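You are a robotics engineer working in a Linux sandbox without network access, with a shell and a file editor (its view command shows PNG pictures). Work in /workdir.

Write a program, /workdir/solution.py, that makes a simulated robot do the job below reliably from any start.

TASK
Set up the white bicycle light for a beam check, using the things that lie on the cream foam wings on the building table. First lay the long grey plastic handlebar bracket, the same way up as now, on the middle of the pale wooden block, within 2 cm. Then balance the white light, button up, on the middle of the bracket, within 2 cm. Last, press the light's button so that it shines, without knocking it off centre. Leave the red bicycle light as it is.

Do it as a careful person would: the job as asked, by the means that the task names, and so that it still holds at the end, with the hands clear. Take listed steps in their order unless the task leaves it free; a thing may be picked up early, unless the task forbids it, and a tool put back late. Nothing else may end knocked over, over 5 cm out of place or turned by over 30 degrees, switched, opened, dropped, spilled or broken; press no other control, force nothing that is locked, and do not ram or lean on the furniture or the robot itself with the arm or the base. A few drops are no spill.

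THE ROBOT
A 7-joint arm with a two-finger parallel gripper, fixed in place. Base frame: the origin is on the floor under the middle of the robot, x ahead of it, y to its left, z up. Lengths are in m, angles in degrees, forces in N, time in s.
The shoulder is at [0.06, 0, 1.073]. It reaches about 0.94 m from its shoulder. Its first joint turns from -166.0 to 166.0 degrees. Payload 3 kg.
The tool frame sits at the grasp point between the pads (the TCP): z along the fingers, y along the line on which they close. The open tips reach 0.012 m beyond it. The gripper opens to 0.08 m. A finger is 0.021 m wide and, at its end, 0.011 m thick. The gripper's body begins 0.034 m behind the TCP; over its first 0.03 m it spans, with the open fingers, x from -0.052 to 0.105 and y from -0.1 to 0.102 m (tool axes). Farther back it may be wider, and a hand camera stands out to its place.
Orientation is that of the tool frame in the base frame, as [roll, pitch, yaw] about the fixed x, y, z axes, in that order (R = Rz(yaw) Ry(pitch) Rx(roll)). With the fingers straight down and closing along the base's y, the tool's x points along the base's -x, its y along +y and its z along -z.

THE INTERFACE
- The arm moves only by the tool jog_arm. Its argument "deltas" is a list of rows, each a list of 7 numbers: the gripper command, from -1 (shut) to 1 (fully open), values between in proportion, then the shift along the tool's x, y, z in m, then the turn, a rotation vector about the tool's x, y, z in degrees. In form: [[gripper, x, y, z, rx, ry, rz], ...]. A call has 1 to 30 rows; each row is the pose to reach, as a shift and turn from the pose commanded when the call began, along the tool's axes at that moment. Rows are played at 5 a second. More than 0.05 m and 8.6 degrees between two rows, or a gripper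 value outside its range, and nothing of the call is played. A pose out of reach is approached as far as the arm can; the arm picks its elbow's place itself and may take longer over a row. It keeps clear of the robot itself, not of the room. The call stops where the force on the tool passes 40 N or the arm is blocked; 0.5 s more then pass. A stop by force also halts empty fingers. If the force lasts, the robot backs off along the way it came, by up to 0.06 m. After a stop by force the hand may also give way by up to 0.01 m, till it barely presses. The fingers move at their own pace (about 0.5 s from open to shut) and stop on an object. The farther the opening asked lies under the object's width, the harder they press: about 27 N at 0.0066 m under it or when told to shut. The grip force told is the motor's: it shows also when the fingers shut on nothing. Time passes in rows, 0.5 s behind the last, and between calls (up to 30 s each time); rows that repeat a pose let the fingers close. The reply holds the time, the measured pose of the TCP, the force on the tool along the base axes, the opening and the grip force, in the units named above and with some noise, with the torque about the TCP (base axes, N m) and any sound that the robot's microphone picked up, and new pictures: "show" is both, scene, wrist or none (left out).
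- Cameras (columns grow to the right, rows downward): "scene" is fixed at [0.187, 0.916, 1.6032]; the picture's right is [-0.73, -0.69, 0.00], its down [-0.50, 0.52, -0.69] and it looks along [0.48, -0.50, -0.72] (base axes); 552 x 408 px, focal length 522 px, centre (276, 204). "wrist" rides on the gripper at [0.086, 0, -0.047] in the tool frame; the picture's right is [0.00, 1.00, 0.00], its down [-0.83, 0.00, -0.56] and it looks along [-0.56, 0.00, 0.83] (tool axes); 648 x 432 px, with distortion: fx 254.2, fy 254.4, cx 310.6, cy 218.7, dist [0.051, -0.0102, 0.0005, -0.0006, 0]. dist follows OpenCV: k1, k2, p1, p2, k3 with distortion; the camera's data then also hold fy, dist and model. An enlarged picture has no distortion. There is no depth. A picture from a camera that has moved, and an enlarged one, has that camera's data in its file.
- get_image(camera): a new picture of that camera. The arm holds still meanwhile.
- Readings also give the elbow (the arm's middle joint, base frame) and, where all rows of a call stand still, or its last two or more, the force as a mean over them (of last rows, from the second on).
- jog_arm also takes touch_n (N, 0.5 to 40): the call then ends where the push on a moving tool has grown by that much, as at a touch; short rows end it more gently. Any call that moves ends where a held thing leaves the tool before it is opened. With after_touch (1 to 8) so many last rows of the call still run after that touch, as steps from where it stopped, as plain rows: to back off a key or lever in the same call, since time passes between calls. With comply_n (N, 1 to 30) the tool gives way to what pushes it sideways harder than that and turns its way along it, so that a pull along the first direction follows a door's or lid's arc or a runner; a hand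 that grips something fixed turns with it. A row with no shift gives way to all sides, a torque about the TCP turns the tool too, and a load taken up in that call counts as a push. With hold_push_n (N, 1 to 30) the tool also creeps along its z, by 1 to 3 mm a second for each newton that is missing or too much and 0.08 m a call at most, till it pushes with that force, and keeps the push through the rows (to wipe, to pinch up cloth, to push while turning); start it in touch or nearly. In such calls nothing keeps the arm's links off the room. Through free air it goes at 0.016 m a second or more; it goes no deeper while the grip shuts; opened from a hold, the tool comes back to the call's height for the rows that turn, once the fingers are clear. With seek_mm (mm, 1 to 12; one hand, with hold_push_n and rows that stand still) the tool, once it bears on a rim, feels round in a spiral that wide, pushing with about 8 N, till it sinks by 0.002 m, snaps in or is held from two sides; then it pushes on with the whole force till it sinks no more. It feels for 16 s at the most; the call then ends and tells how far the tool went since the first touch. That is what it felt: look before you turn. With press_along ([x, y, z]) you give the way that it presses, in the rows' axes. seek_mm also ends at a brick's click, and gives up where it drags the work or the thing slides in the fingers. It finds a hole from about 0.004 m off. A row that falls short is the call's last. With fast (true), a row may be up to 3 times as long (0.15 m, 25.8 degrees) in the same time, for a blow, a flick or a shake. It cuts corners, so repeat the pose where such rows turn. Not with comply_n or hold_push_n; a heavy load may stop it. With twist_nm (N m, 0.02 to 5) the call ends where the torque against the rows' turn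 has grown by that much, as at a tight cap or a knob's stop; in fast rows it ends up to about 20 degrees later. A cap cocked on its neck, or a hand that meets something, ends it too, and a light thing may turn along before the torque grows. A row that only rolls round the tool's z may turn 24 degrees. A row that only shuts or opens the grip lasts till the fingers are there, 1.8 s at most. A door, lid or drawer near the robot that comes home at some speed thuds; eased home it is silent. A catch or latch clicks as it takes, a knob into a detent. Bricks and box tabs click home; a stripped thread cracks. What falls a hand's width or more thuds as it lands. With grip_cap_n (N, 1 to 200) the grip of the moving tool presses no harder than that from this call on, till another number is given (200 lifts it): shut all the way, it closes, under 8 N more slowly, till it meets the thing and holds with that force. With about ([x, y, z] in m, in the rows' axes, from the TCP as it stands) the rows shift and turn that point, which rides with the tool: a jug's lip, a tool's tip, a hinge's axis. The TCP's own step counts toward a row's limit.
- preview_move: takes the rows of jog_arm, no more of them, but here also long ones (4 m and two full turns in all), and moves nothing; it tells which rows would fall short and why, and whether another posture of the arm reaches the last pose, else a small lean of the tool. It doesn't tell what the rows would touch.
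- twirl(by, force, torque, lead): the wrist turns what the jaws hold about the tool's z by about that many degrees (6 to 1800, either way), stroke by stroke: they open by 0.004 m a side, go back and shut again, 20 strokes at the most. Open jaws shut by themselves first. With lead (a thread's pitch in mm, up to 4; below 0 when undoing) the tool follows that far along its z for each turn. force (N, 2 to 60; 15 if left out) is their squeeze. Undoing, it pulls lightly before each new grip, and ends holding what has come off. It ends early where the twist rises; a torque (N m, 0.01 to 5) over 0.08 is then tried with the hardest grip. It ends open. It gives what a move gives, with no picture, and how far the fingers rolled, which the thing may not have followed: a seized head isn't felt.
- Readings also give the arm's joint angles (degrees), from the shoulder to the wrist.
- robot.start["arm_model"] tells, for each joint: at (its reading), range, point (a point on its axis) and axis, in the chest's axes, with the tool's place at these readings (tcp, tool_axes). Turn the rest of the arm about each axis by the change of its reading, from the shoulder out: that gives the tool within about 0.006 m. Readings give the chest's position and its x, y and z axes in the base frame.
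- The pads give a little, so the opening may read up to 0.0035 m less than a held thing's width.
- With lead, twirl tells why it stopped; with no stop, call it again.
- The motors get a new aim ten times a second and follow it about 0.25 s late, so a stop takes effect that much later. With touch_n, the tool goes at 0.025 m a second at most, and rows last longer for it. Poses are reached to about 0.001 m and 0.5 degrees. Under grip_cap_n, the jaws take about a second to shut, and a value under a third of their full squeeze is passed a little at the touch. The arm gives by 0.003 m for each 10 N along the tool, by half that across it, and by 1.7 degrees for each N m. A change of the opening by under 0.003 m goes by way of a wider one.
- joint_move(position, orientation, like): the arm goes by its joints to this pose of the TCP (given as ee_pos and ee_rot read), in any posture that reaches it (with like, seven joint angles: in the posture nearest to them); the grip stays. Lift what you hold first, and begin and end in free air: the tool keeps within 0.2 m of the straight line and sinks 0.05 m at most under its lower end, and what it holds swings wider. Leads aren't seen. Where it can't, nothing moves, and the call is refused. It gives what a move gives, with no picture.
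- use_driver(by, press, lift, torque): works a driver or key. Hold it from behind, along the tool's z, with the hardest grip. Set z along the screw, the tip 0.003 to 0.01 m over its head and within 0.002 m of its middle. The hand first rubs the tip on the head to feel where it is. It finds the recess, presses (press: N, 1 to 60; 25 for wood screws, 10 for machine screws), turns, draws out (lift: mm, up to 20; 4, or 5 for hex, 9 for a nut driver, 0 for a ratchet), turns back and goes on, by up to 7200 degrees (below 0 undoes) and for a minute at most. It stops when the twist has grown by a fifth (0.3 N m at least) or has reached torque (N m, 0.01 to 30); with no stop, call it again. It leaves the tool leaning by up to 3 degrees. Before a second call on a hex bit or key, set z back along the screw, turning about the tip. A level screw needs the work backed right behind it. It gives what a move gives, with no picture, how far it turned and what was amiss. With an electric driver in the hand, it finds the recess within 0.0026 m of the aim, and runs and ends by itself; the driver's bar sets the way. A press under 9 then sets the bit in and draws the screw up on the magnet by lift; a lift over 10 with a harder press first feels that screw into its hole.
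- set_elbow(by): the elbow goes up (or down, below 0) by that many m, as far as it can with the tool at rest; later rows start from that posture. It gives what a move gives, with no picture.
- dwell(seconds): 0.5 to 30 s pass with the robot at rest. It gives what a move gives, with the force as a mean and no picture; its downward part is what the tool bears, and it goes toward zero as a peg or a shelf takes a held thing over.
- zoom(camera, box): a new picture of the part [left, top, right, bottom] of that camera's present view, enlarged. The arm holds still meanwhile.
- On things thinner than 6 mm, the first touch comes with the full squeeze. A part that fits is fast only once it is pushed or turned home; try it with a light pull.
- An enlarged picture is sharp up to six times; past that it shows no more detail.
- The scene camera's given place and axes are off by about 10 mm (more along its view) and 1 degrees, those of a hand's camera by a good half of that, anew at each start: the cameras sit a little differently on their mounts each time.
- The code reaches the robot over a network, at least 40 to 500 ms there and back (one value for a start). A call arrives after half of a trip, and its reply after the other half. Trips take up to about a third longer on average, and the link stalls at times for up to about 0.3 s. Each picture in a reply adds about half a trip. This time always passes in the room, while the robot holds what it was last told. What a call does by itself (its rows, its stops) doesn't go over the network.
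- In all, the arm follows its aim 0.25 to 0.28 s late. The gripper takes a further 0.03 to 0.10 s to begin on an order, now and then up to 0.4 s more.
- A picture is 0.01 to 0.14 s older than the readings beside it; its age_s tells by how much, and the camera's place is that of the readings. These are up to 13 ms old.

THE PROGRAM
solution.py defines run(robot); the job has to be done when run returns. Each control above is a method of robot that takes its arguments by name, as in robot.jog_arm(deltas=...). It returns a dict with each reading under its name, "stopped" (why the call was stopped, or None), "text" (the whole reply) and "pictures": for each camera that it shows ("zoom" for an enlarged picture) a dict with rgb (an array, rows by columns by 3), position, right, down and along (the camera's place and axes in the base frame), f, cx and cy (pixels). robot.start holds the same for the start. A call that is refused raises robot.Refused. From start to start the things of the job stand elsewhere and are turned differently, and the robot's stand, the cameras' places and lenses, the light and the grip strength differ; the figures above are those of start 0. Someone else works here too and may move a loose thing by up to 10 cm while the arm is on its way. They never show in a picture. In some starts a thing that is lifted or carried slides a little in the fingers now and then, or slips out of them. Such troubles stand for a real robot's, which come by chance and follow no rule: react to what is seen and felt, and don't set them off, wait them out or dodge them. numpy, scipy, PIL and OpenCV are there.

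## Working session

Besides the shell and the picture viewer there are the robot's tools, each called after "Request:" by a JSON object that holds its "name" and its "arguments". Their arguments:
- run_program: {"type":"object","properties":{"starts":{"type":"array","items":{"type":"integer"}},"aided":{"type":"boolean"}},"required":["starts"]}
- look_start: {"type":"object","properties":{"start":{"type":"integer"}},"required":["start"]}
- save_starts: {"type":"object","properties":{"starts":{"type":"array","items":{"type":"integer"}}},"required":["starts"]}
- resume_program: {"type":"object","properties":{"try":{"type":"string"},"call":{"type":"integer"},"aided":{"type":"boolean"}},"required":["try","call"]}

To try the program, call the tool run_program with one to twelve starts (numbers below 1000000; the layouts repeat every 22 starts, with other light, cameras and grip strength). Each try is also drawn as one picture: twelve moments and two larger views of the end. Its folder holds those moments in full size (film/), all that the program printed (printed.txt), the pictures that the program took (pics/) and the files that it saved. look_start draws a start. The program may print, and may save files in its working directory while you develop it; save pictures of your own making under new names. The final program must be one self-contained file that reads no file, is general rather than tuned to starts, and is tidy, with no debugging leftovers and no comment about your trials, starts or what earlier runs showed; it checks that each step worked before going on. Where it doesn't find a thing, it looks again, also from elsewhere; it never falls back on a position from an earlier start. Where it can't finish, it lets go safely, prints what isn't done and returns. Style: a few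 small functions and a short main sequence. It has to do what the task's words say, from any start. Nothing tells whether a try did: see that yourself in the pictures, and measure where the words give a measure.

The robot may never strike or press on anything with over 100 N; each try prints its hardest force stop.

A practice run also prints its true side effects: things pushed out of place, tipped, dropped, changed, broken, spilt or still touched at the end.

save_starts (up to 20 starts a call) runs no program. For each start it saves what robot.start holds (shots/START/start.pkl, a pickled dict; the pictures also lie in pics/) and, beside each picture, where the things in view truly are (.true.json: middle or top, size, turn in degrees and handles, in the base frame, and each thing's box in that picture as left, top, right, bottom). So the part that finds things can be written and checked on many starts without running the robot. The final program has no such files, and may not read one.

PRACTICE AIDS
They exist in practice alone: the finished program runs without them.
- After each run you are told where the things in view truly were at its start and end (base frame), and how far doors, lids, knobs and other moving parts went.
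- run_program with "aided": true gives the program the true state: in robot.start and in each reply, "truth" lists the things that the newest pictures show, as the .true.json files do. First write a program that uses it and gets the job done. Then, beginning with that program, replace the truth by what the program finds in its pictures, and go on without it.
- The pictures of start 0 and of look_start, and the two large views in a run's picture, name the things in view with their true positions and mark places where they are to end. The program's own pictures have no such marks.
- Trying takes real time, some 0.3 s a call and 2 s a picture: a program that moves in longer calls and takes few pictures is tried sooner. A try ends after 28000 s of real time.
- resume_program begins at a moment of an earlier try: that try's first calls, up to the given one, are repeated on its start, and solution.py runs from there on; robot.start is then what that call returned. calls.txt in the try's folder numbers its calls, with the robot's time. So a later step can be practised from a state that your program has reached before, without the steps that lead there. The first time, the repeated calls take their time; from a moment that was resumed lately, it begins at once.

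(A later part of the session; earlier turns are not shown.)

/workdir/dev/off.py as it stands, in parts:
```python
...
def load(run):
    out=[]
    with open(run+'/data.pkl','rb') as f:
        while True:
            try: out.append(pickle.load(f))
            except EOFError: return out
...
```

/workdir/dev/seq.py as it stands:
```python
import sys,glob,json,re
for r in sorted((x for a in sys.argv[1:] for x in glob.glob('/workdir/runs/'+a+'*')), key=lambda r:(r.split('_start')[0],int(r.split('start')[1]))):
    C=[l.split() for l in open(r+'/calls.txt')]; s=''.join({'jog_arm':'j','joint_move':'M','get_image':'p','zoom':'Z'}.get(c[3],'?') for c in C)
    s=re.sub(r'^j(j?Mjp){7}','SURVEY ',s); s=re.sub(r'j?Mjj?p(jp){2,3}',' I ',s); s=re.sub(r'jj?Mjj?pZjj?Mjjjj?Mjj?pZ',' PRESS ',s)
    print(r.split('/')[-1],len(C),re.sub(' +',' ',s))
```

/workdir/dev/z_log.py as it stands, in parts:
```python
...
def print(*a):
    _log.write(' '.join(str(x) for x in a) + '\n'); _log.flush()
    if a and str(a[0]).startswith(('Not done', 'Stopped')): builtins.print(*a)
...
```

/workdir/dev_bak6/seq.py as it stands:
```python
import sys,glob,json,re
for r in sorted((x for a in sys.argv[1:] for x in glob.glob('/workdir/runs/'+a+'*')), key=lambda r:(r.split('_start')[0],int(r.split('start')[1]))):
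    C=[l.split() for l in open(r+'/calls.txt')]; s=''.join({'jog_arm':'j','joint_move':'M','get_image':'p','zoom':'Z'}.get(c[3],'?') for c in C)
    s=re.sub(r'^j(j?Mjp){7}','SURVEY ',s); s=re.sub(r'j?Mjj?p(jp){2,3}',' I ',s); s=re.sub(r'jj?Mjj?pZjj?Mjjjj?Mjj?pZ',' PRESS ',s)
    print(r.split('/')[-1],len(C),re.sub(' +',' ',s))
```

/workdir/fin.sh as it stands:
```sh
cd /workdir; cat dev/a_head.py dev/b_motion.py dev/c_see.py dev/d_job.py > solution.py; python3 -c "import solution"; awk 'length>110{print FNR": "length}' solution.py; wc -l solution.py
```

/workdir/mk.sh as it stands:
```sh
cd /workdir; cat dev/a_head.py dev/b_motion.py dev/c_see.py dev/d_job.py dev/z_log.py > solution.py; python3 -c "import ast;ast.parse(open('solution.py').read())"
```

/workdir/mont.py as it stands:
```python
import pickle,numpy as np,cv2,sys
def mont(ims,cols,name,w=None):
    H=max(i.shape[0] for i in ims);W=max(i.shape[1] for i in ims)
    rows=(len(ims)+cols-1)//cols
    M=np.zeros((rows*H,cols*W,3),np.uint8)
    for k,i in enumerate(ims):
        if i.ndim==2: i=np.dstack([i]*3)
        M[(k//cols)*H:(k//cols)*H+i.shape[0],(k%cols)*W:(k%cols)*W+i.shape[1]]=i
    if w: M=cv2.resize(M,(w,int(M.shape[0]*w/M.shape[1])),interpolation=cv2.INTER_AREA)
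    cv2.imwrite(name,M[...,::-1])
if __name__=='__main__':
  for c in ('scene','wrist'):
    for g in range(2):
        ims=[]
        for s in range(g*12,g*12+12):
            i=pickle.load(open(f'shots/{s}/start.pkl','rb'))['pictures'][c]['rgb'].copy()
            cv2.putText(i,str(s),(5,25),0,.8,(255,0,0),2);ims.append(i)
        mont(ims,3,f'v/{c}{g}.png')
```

View /workdir/runs/046_start84/film.png

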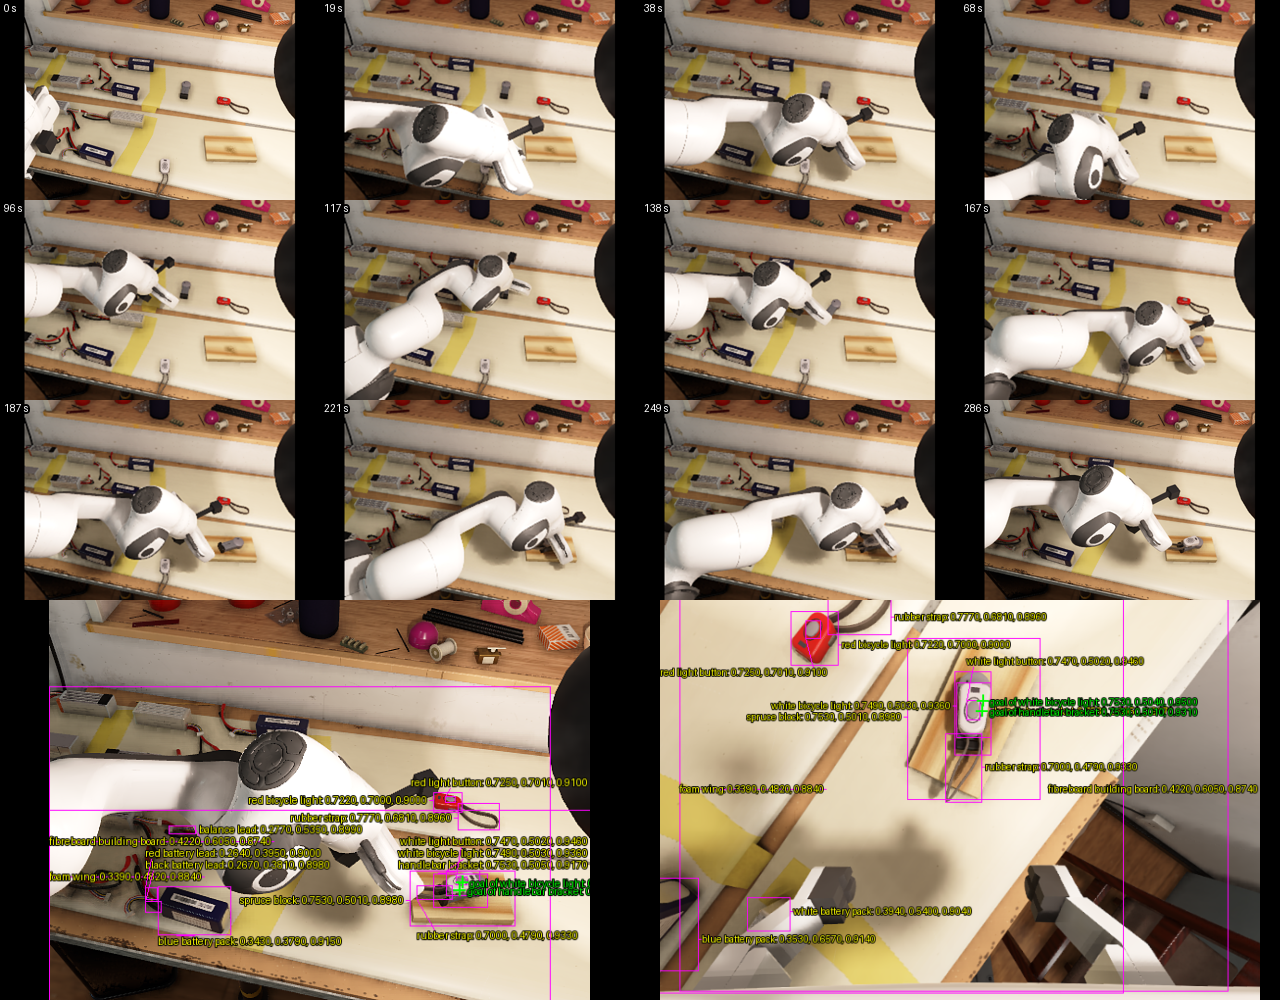

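View /workdir/v/m1.png

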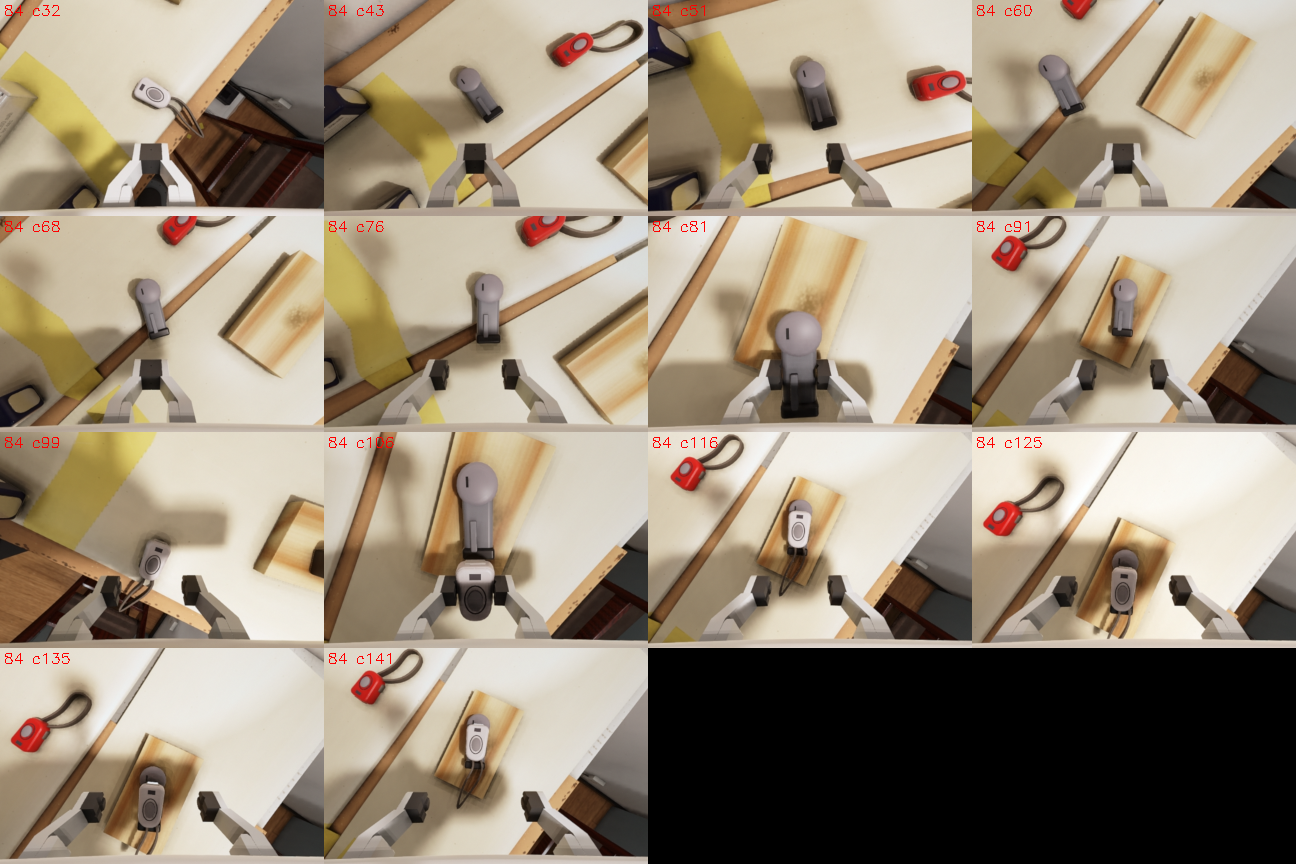

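View /workdir/v/m.png

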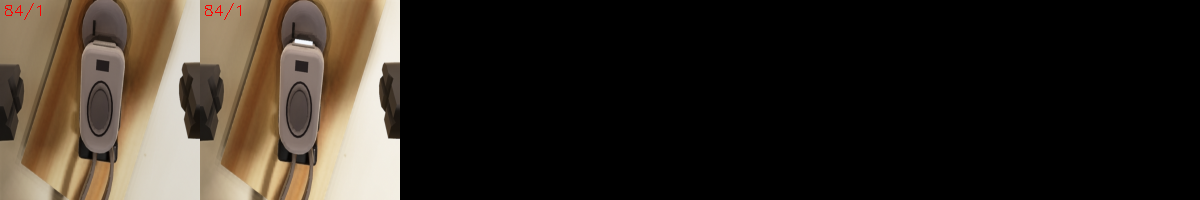

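```bash
cd /workdir; python3 dev/seq.py 044_start84; cut -c1-110 runs/044_start84/calls.txt | sed -n 40,70p; cat runs/044_start84/printed.txt; cat dev/z_log.py; cat dev/x8.py; cat g.sh
```

```text
044_start84 71 SURVEY I I I jMjp I I j
40 73.9 s get_image
41 102.1 s jog_arm
42 104.2 s joint_move
43 105.2 s jog_arm
44 109.0 s jog_arm
45 109.0 s get_image
46 110.3 s jog_arm
47 110.4 s get_image
48 111.7 s jog_arm
49 111.8 s get_image
50 118.9 s jog_arm
51 120.9 s joint_move
52 122.1 s jog_arm
53 122.2 s get_image
54 123.5 s jog_arm
55 125.4 s joint_move
56 126.4 s jog_arm
57 130.1 s jog_arm
58 130.2 s get_image
59 131.5 s jog_arm
60 131.6 s get_image
61 133.0 s jog_arm
62 133.1 s get_image
63 139.1 s joint_move
64 140.1 s jog_arm
65 144.3 s jog_arm
66 144.4 s get_image
67 145.8 s jog_arm
68 145.9 s get_image
69 147.4 s jog_arm
70 147.5 s get_image
Stopped: the bracket is out of reach
Not done: the bracket is not on the middle of the wooden block.
Not done: the white light is not on the middle of the bracket.
Not done: the white light is not switched on.

import pickle, sys, re, builtins
_log = open('log.txt', 'w'); _T = {}; _tag = ['']
_N = {'wooden block': ('spruce block', .009), 'bracket': ('handlebar bracket', .008), 'white light on its side': ('white bicycle light', .0155), 'white light': ('white bicycle light', .0085)}
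def print(*a):
    _log.write(' '.join(str(x) for x in a) + '\n'); _log.flush()
    if a and str(a[0]).startswith(('Not done', 'Stopped')): builtins.print(*a)
def _err(thing, spot):
    t = _T.get(_N[thing.name][0])
    if not t: return ''
    return 'err %s %d tilt %d' % (np.int32(np.round((spot.pos - t['centre'] - UP * _N[thing.name][1]) * 1e3)), wrap(spot.yaw - t['yaw']), t['tilt'])
_follow, _open = Hand.follow, Hand.open_to
def follow(s, path, **o):
    ok = _follow(s, path, **o); r = s.reply; who = sys._getframe(1)
    while who.f_code.co_name in ('move', 'feel', 'follow'): who = who.f_back
    heard = re.findall(r'heard[^\n]*', r['text'])
    print('go', '%5.1f' % r['clock'], who.f_code.co_name, np.round(path[-1][:3], 3), 'az', round(s.az), 'ln', round(s.lean), 'e', np.round((s.pos - path[-1][:3]) * 1e3).astype(int), 'w', r['grip_width'], r['grip_force'],
          'zmax %.3f rows %d' % (max(p[2] for p in path), len(path)) if who.f_code.co_name == 'carry' else '', '' if ok else 'STOP ' + (r['stopped'] or 'short')[17:45], heard or '')
    return ok
def open_to(s, w):
    _open(s, w); print('open', round(w, 3), s.width, s.reply['grip_force'], re.findall(r'heard[^\n]*', s.reply['text']) or '')
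Hand.follow, Hand.open_to = follow, open_to
def look(hand):
    r = hand.robot.get_image(camera='wrist'); _T.clear(); _T.update({x['name']: x for x in r.get('truth', [])}); who = sys._getframe(1)
    while who.f_code.co_name in ('look_from', '<listcomp>'): who = who.f_back
    with open('data.pkl', 'ab') as f:
        pickle.dump(dict(tag=who.f_code.co_name, pic=r['pictures']['wrist'], truth=r.get('truth', []), ee_pos=hand.pos, ee_rot=hand.reply['ee_rot'], width=hand.width, holding=hand.holding, mount=hand.mount, clock=hand.reply['clock']), f)
    return View(hand, r['pictures']['wrist'])
def _wrap(name, after):
    f = globals()[name]
    def g(*a):
        out = f(*a); after(out, *a); return out
    globals()[name] = g
_S = []
_wrap('locate', lambda out, v, p, t, *a: _S.append((t, *out)))
def _flush(*a):
    print('SEE', ' | '.join('%s %d %s %d %s' % (t.name[:5] if t not in TIPPED.values() else 'tipped', sc * 100, sp.pos.round(3), sp.yaw, _err(t, sp)) if sc > 0.52 else '(%s %d)' % (t.name[:5], sc * 100) for t, sc, sp in _S if sc > 0.42)); _S.clear()
_wrap('recognise', _flush); _wrap('on_its_side', lambda out, *a: (print('SEE side', out and (out.pos.round(3), out.yaw, _err(TIPPED[1], out)), sorted(int(s[1] * 100) for s in _S)[-4:]), _S.clear()))
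_wrap('sightings', lambda out, v, t: print('SIGHT', t.name, *[p[:2].round(3) for p in out]))
_O = [0]
_wrap('outline_match', lambda out, *a: _O.__setitem__(0, out))
_wrap('still_there', lambda out, h, t, s, sh: print('STILL', t.name, out, '%.2f' % _O[0].max(), _err(t, s)))
_P = [np.zeros(30)]
_wrap('glow', lambda out, h, s: (print('SHINES', '%.2f' % np.max(out - maximum_filter1d(_P[0], 11))), _P.__setitem__(0, out)))
_wrap('plan_grip', lambda out, t, s, lk, f: print('GRIP', out and '%s az %d skew %d turn %d lean %d ahead %.3f crowd %.2f' % (out[0].pos.round(3), out[0].az, wrap(out[0].az - s.yaw - out[0].turn), out[0].turn, out[0].lean, out[0].ahead, crowding(*out, s.around[~within(s.around, t, s, 0.006)].tolist() or [[0, 0, 0]])), 'liked', lk))

_View = View
class View(_View):
    def __init__(s, hand, picture):
        _View.__init__(s, hand, picture)
        if sys._getframe(1).f_code.co_name == 'glow':
            with open('zoom.pkl', 'ab') as f: pickle.dump(picture, f)

_slide = slide
_wrap('freeing_shift', lambda out, *a: print('END shift', out.round(3)))
def slide(hand, thing, spot):
    f = lambda: {x['name']: x for x in hand.robot.get_image(camera='scene')['truth'] + hand.robot.get_image(camera='wrist')['truth']}.get(_N[thing.name][0])
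    t = f(); print('END before slide', thing.name, t and (t['centre'], t['yaw'], 'TILT', t['tilt']))
    _slide(hand, thing, spot)
    t = f(); print('END after slide', thing.name, t and (t['centre'], t['yaw'], 'TILT', t['tilt']))
_f2 = Hand.follow
def follow(s, path, **o):
    ok = _f2(s, path, **o)
    if 'hold_push_n' in o: print('END drag force', s.reply['wrist_force'], 'lean', round(s.lean), 'e', np.round((s.pos - path[-1][:3]) * 1e3))
    return ok
Hand.follow = follow
for f in "$@"; do echo "== $f"; grep -E '^(SEE|STILL.*False|SHINES|GRIP|END|Not|Stopped|open 0 0.0[1-9][0-9]* [0-9]\.)|STOP|heard|zmax (1|0.9[7-9])' $f/log.txt | grep -vE 'lower.* (8|9|10|11|12|13)\] w|zmax 0.9[0-6][0-9] rows ([1-9]|13) $' | sed -E 's/  */ /g; s/STOP.*on the tool chan[a-z]*/TOUCH/; s/\[ /[/g; s/\b0\././g; s/ tilt [0-5]\b//g; s/ \| \([a-z]* [0-9/-]*\)//g; s/ crowd .00//; s/^go [0-9.]* //; s/^press.*heard: //; s/ ahead [-.0-9]*//; s/^(SEE [a-z]* [0-9]*) \[[^]]*\] -?[0-9]* err/\1/' | cut -c1-130 | tr '\n' ';' | sed 's/;GRIP/\nGRIP/g'; echo; done
```

```bash
cd /workdir; ls dev shots | tr '\n' ' '; grep -l "start.pkl\|arm_model" dev/x*.py dev/z*.py
```

```text
dev: a_head.py b_motion.py c_see.py c_truth.py d_job.py e1.py e2.py e3.py e4.py e5.py e6.py geo.py lens.pkl lens.py lens2.py lens3.py lib0.py lib1.py logp.py mounts.pkl off.py p_match.py p_things.py p_view.py rel.py rows.pkl seq.py steps.py sub.py t.py t1.py t10.py t11.py t12.py t13.py t14.py t15.py t16.py t17.py t18.py t19.py t2.py t20.py t21.py t22.py t23.py t24.py t25.py t26.py t3.py t30.py t31.py t32.py t33.py t34.py t35.py t36.py t37.py t38.py t39.py t4.py t5.py t6.py t7.py t8.py t9.py x1.py x2.py x3.py x4.py x5.py x5c.py x6.py x7.py x8.py z_log.py  shots: 0 1 10 11 12 13 14 15 16 17 18 19 2 20 21 22 23 24 25 26 27 28 29 3 30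 31 32 33 34 35 36 37 38 39 4 5 6 7 8 9 
```

Request:
{"name": "save_starts", "arguments": {"starts": [84]}}

```text
shots/84: start.pkl, pics/000_scene.true.json, pics/000_wrist.true.json
```

```bash
cd /workdir; python3 - <<'E'
import pickle
s=pickle.load(open('shots/84/start.pkl','rb'))
sc=s['pictures']['scene']
src='''
_ARM = %r
_SC = dict(position=np.array(%r), along=np.array(%r))
_run = run
def run(robot):
    robot.start['arm_model'] = _ARM
    robot.start.setdefault('pictures', {})
    robot.start['pictures'] = dict(robot.start['pictures'] or {}, scene=_SC)
    _run(robot)
''' % (s['arm_model'], list(map(float,sc['position'])), list(map(float,sc['along'])))
open('dev/x9.py','w').write(src)
print(src[:600])
E
sh mk.sh; cat dev/x8.py dev/x9.py >> solution.py; python3 -c "import ast;ast.parse(open('solution.py').read())"
```

```text
_ARM = {'at': [-5.08, -52.55, 36.32, 141.8, 28.16, 85.29, 16.48], 'range': [[-164.0, 164.0], [-99.0, 99.0], [-164.0, 164.0], [6.0, 174.0], [-164.0, 164.0], [-33.0, 179.0], [-209.0, 119.0]], 'point': [[0.06, 0.0, 0.0], [0.06, 0.0, 0.0], [-0.1899, 0.0222, 0.1922], [-0.1453, 0.0673, 0.2449], [0.2164, 0.2149, 0.2858], [0.2164, 0.2149, 0.2858], [0.3007, 0.2399, 0.1788]], 'axis': [[0.0, 0.0, 1.0], [0.0885, 0.9961, 0.0], [-0.7908, 0.0702, 0.6081], [-0.2874, 0.8345, -0.4702], [0.9556, 0.2828, -0.0823], [-0.2838, 0.9589, 0.0002], [-0.0001, 0.0001, -1.0]], 'slides': [False, False, False, False, False, 
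```

Request:
{"name": "resume_program", "arguments": {"try": "044_start84", "call": 54, "aided": true}}

```text
start 84: the program ran to its end; ended at 634 s after 285 calls; force stops 0; side effects: none; picture: runs/048_start84/film.png
truly, at the start (base frame, m): handlebar bracket middle [0.572, 0.726, 0.901], turned -90.0 degrees; spruce block middle [0.753, 0.501, 0.898], turned -169.0 degrees; white bicycle light middle [0.558, 0.391, 0.902], turned -82.0 degrees; white light button middle [0.559, 0.389, 0.912], slid to -0.0 (shut 0.0, open 0.001); blue battery pack middle [0.343, 0.379, 0.915], turned -96.0 degrees; balance lead middle [0.252, 0.374, 0.911], turned to -0.1 degrees (shut -80.0, open 80.0); black battery lead middle [0.267, 0.381, 0.898], turned to -0.3 degrees (shut -70.0, open 70.0); red battery lead middle [0.264, 0.395, 0.9], turned to -0.5 degrees (shut -70.0, open 70.0); red battery lead middle [0.199, 0.414, 0.925], turned to -0.0 degrees (shut -80.0, open 80.0); black battery lead middle [0.159, 0.38, 0.915], turned to -0.2 degrees (shut -70.0, open 70.0); balance lead middle [0.168, 0.381, 0.905], turned to -0.1 degrees (shut -80.0, open 80.0); black battery lead middle [0.229, 0.416, 0.902], turned to 0.0 degrees (shut -80.0, open 80.0); black battery lead middle [0.183, 0.407, 0.913], turned to -0.0 degrees (shut -80.0, open 80.0); red battery lead middle [0.219, 0.438, 0.894], turned to 0.0 degrees (shut -80.0, open 80.0); foam wing middle [0.339, 0.482, 0.884], turned -90.0 degrees; black battery lead middle [0.222, 0.489, 0.903], turned to 0.0 degrees (shut -80.0, open 80.0)
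truly, at the end (base frame, m): handlebar bracket middle [0.751, 0.5, 0.918], turned -150.0 degrees; spruce block middle [0.753, 0.501, 0.898], turned -169.0 degrees; white bicycle light middle [0.753, 0.502, 0.936], turned -150.0 degrees; white light button middle [0.75, 0.501, 0.946], slid to -0.0 (shut 0.0, open 0.001); rubber strap middle [0.704, 0.478, 0.934], turned to -4.0 degrees (shut -85.0, open 85.0); foam wing middle [0.339, 0.482, 0.884], turned -90.0 degrees; white battery pack middle [0.394, 0.54, 0.904], turned -88.0 degrees; red light button middle [0.725, 0.701, 0.91], slid to -0.0 (shut 0.0, open 0.001); red bicycle light middle [0.722, 0.7, 0.9], turned 0.0 degrees; blue battery pack middle [0.343, 0.379, 0.915], turned -96.0 degrees; rubber strap middle [0.777, 0.681, 0.896], turned to 0.2 degrees (shut -85.0, open 85.0); fibreboard building board middle [0.422, 0.605, 0.874], turned -90.0 degrees; blue battery pack middle [0.353, 0.657, 0.914], turned -94.0 degrees; balance lead middle [0.277, 0.535, 0.899], turned to -2.3 degrees (shut -80.0, open 80.0); black battery lead middle [0.267, 0.381, 0.898], turned to -1.2 degrees (shut -70.0, open 70.0); red battery lead middle [0.264, 0.395, 0.9], turned to -0.6 degrees (shut -70.0, open 70.0)
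truly, parts that move: white light button slides from 0 (shut) to 1 (open) mm: -0 at the start, -0 to -0 on the way, -0 at the end; balance lead turns from -80 (shut) to 80 (open) degrees: -0.1 at the start, -0.5 to -0.1 on the way, -0.5 at the end; black battery lead turns from -70 (shut) to 70 (open) degrees: -0.3 at the start, -1.2 to -0.3 on the way, -1.2 at the end; red battery lead turns from -70 (shut) to 70 (open) degrees: -0.5 at the start, -0.6 to -0.5 on the way, -0.6 at the end; red battery lead turns from -80 (shut) to 80 (open) degrees: -0 at the start, -0 to -0 on the way, -0 at the end; black battery lead turns from -70 (shut) to 70 (open) degrees: -0.2 at the start, -0.2 to -0.2 on the way, -0.2 at the end; balance lead turns from -80 (shut) to 80 (open) degrees: -0.1 at the start, -0.1 to -0.1 on the way, -0.1 at the end; black battery lead turns from -80 (shut) to 80 (open) degrees: 0 at the start, 0 to 0 on the way, 0 at the end
```

```bash
cd /workdir; sh g.sh runs/048*; cat runs/048*/printed.txt
```

```text
== runs/048_start84
SEE woode 71 [-1 0 -1] -1;SEE white 86 [-1 1 0] 0;SEE brack 77 [-2 -1 0] 0
GRIP None liked 18;END before slide bracket ([.646, .756, .9], -90.0, 'TILT', 3);END shift [-.035 -.061 . ];bear_on [.642 .717 .919] az 51 ln 49 e [0 0 10] w .0 18.0 TOUCH ;slide [.607 .657 .928] az 51 ln 48 e [0 0 -15] w .0 18.5 STOP ;END drag force [-.1, .3, -1.3] lean 48 e [-. -. -15.];END after slide bracket ([.638, .736, .901], -92.0, 'TILT', 3);SEE brack 79 [-2 -1 -1] 0
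GRIP None liked 18;END before slide bracket ([.638, .736, .901], -92.0, 'TILT', 3);END shift [-.062 -.033 . ];bear_on [.635 .7 .919] az 51 ln 36 e [0 0 11] w .0 17.9 TOUCH ;END drag force [.6, -.3, 2.9] lean 36 e [. -1. 1.];END after slide bracket ([.58, .703, .902], -96.0, 'TILT', 3);SEE brack 61 [-1 0 0] 0;SEE brack 83 [-1 0 0] 0
GRIP [.578 .696 .91 ] az 430 skew -14 turn 180 lean 35 liked 18;carry [.698 .469 .938] az 40 ln 35 e [-29 56 -2] w .0 17.6 zmax .938 rows 10 STOP : the held thing left the to ;SEE brack 68 [0 -2 -1] 1 tilt 7 | woode 86 [.751 .501 .906] 190 err [-2 0 -1] -1;SEE brack 81 [-2 -1 -1] -1 tilt 7 | woode 80 [.75 .501 .904] 190 err [-3 0 -3] -1
GRIP [.618 .609 .908] az 416 skew 0 turn 180 lean 35 crowd .12 liked 18;SEE brack 89 [-1 0 0] 0 | woode 78 [.752 .501 .906] 190 err [-1 0 -1] -1
GRIP [.557 .392 .911] az 278 skew 0 turn 0 lean 20 liked 18;set_down [.603 .417 .89 ] az -143 ln 20 e [1 0 21] w .0297 22.4 TOUCH ;SEE white 89 [-1 0 -1] 0
GRIP [.602 .416 .909] az 400 skew 0 turn 180 lean 20 liked 18;carry [.656 .446 .938] az 30 ln 20 e [0 -1 0] w .0003 18.3 zmax .938 rows 4 STOP the held thing left the too ;SEE white 92 [-1 0 -2] 1
GRIP [.651 .446 .907] az 390 skew 0 turn 180 lean 20 liked 18;SEE white 85 [-1 0 0] 3 | woode 73 [.752 .5 .906] 190 err [-1 -1 -1] -1;SHINES -.02;click, click, click, click'];SHINES .00;SEE white 86 [-1 0 0] 3 | woode 78 [.753 .501 .906] 190 err [0 0 -1] -1;SHINES .00;click'];SHINES .00;SEE white 88 [-1 0 -2] 0 | woode 79 [.752 .501 .906] 190 err [-1 0 -1] -1;SHINES .01;click'];SHINES .55;SEE white 87 [-1 1 0] 0 | woode 79 [.752 .5 .906] 190 err [-1 -1 -1] -1;
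```

View /workdir/runs/048_start84/film.png

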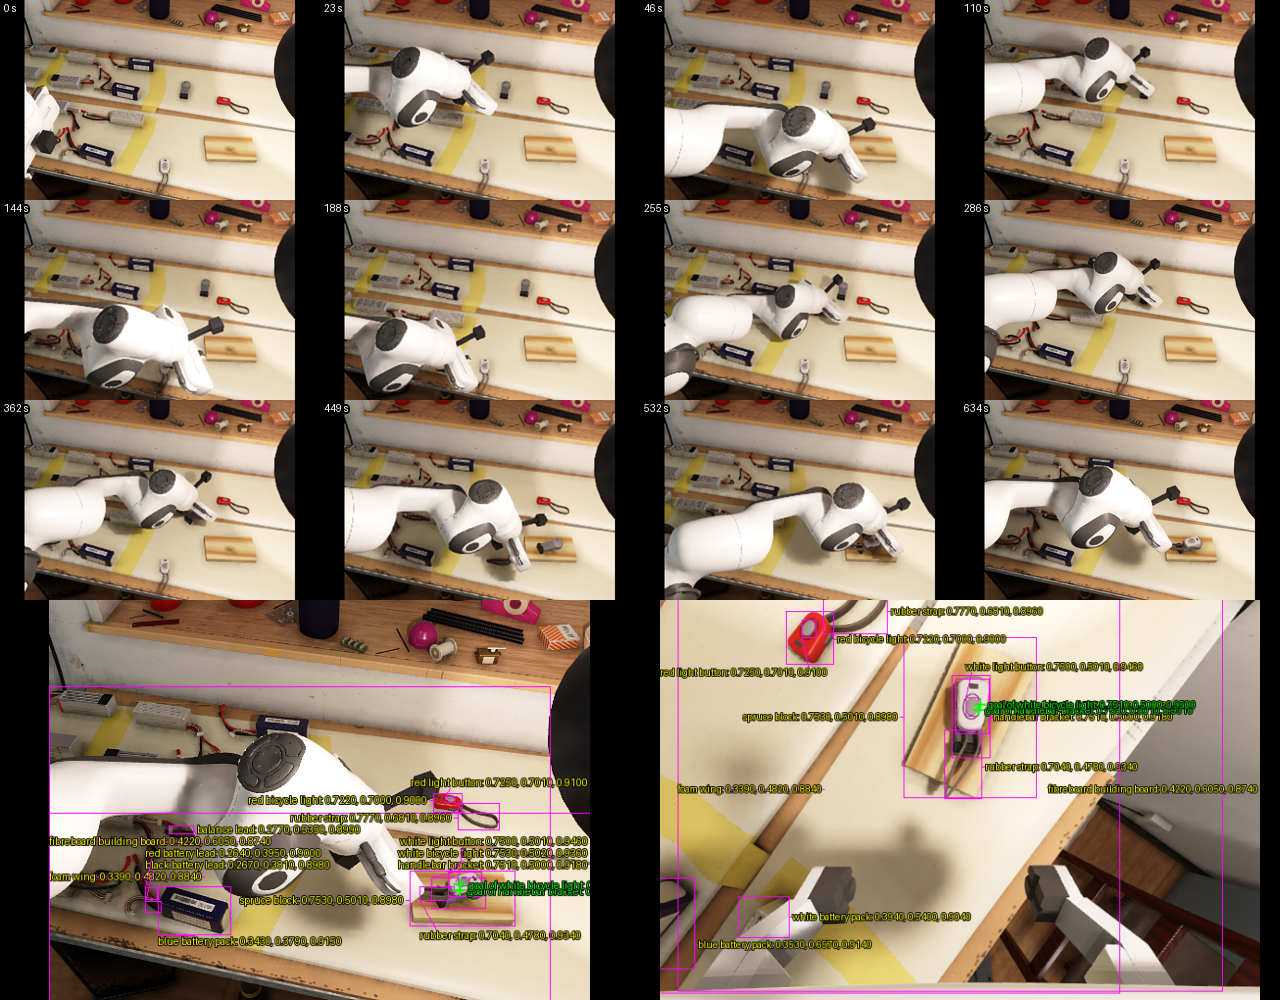

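```bash
cd /workdir; grep -nE 'press|SHINES|heard' runs/048*/log.txt | cut -c1-220; python3 - <<'E'
import glob,sys,cv2
sys.path.insert(0,'/workdir')
from mont import mont
P=sorted(glob.glob('/workdir/runs/048*/pics/*zoom*.png'))
mont([cv2.resize(cv2.imread(p)[...,::-1],(200,200),interpolation=cv2.INTER_AREA) for p in P],6,'/workdir/v/m.png')
E
```

```text
163:SHINES -0.02
166:go 521.3 press [0.752 0.502 0.982] az 34 ln 18 e [0 1 8] w 0.0001 18.5   ['heard: click, click, click, click']
170:SHINES 0.00
180:SHINES 0.00
183:go 564.6 press [0.752 0.502 0.982] az 34 ln 18 e [0 0 6] w 0.0 18.0   ['heard: click']
187:SHINES 0.00
197:SHINES 0.01
200:go 607.0 press [0.754 0.503 0.98 ] az 30 ln 18 e [ 0  0 10] w 0.0 18.4   ['heard: click']
204:SHINES 0.55
```

View /workdir/v/m.png

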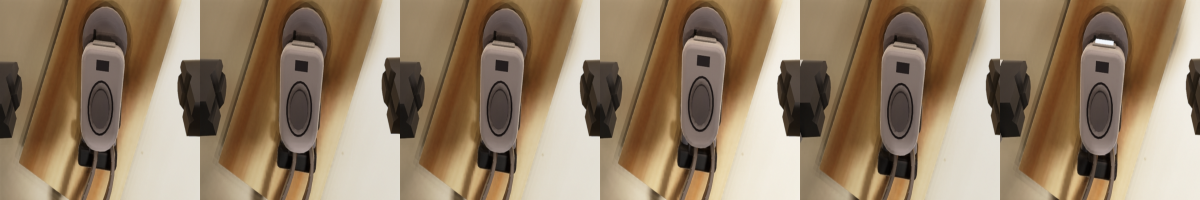

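```bash
cd /workdir; sh fin.sh; cmp solution.py final_v3.py && echo same; grep -nE "open\(|truth|pickle|print\(" solution.py
```

```text
889 solution.py
same
871:            print(f"Not done: the {thing.name} is not on the middle of the {base.name}.")
873:        print("Not done: the white light is not switched on.")
886:        print("Stopped:", reason)
```

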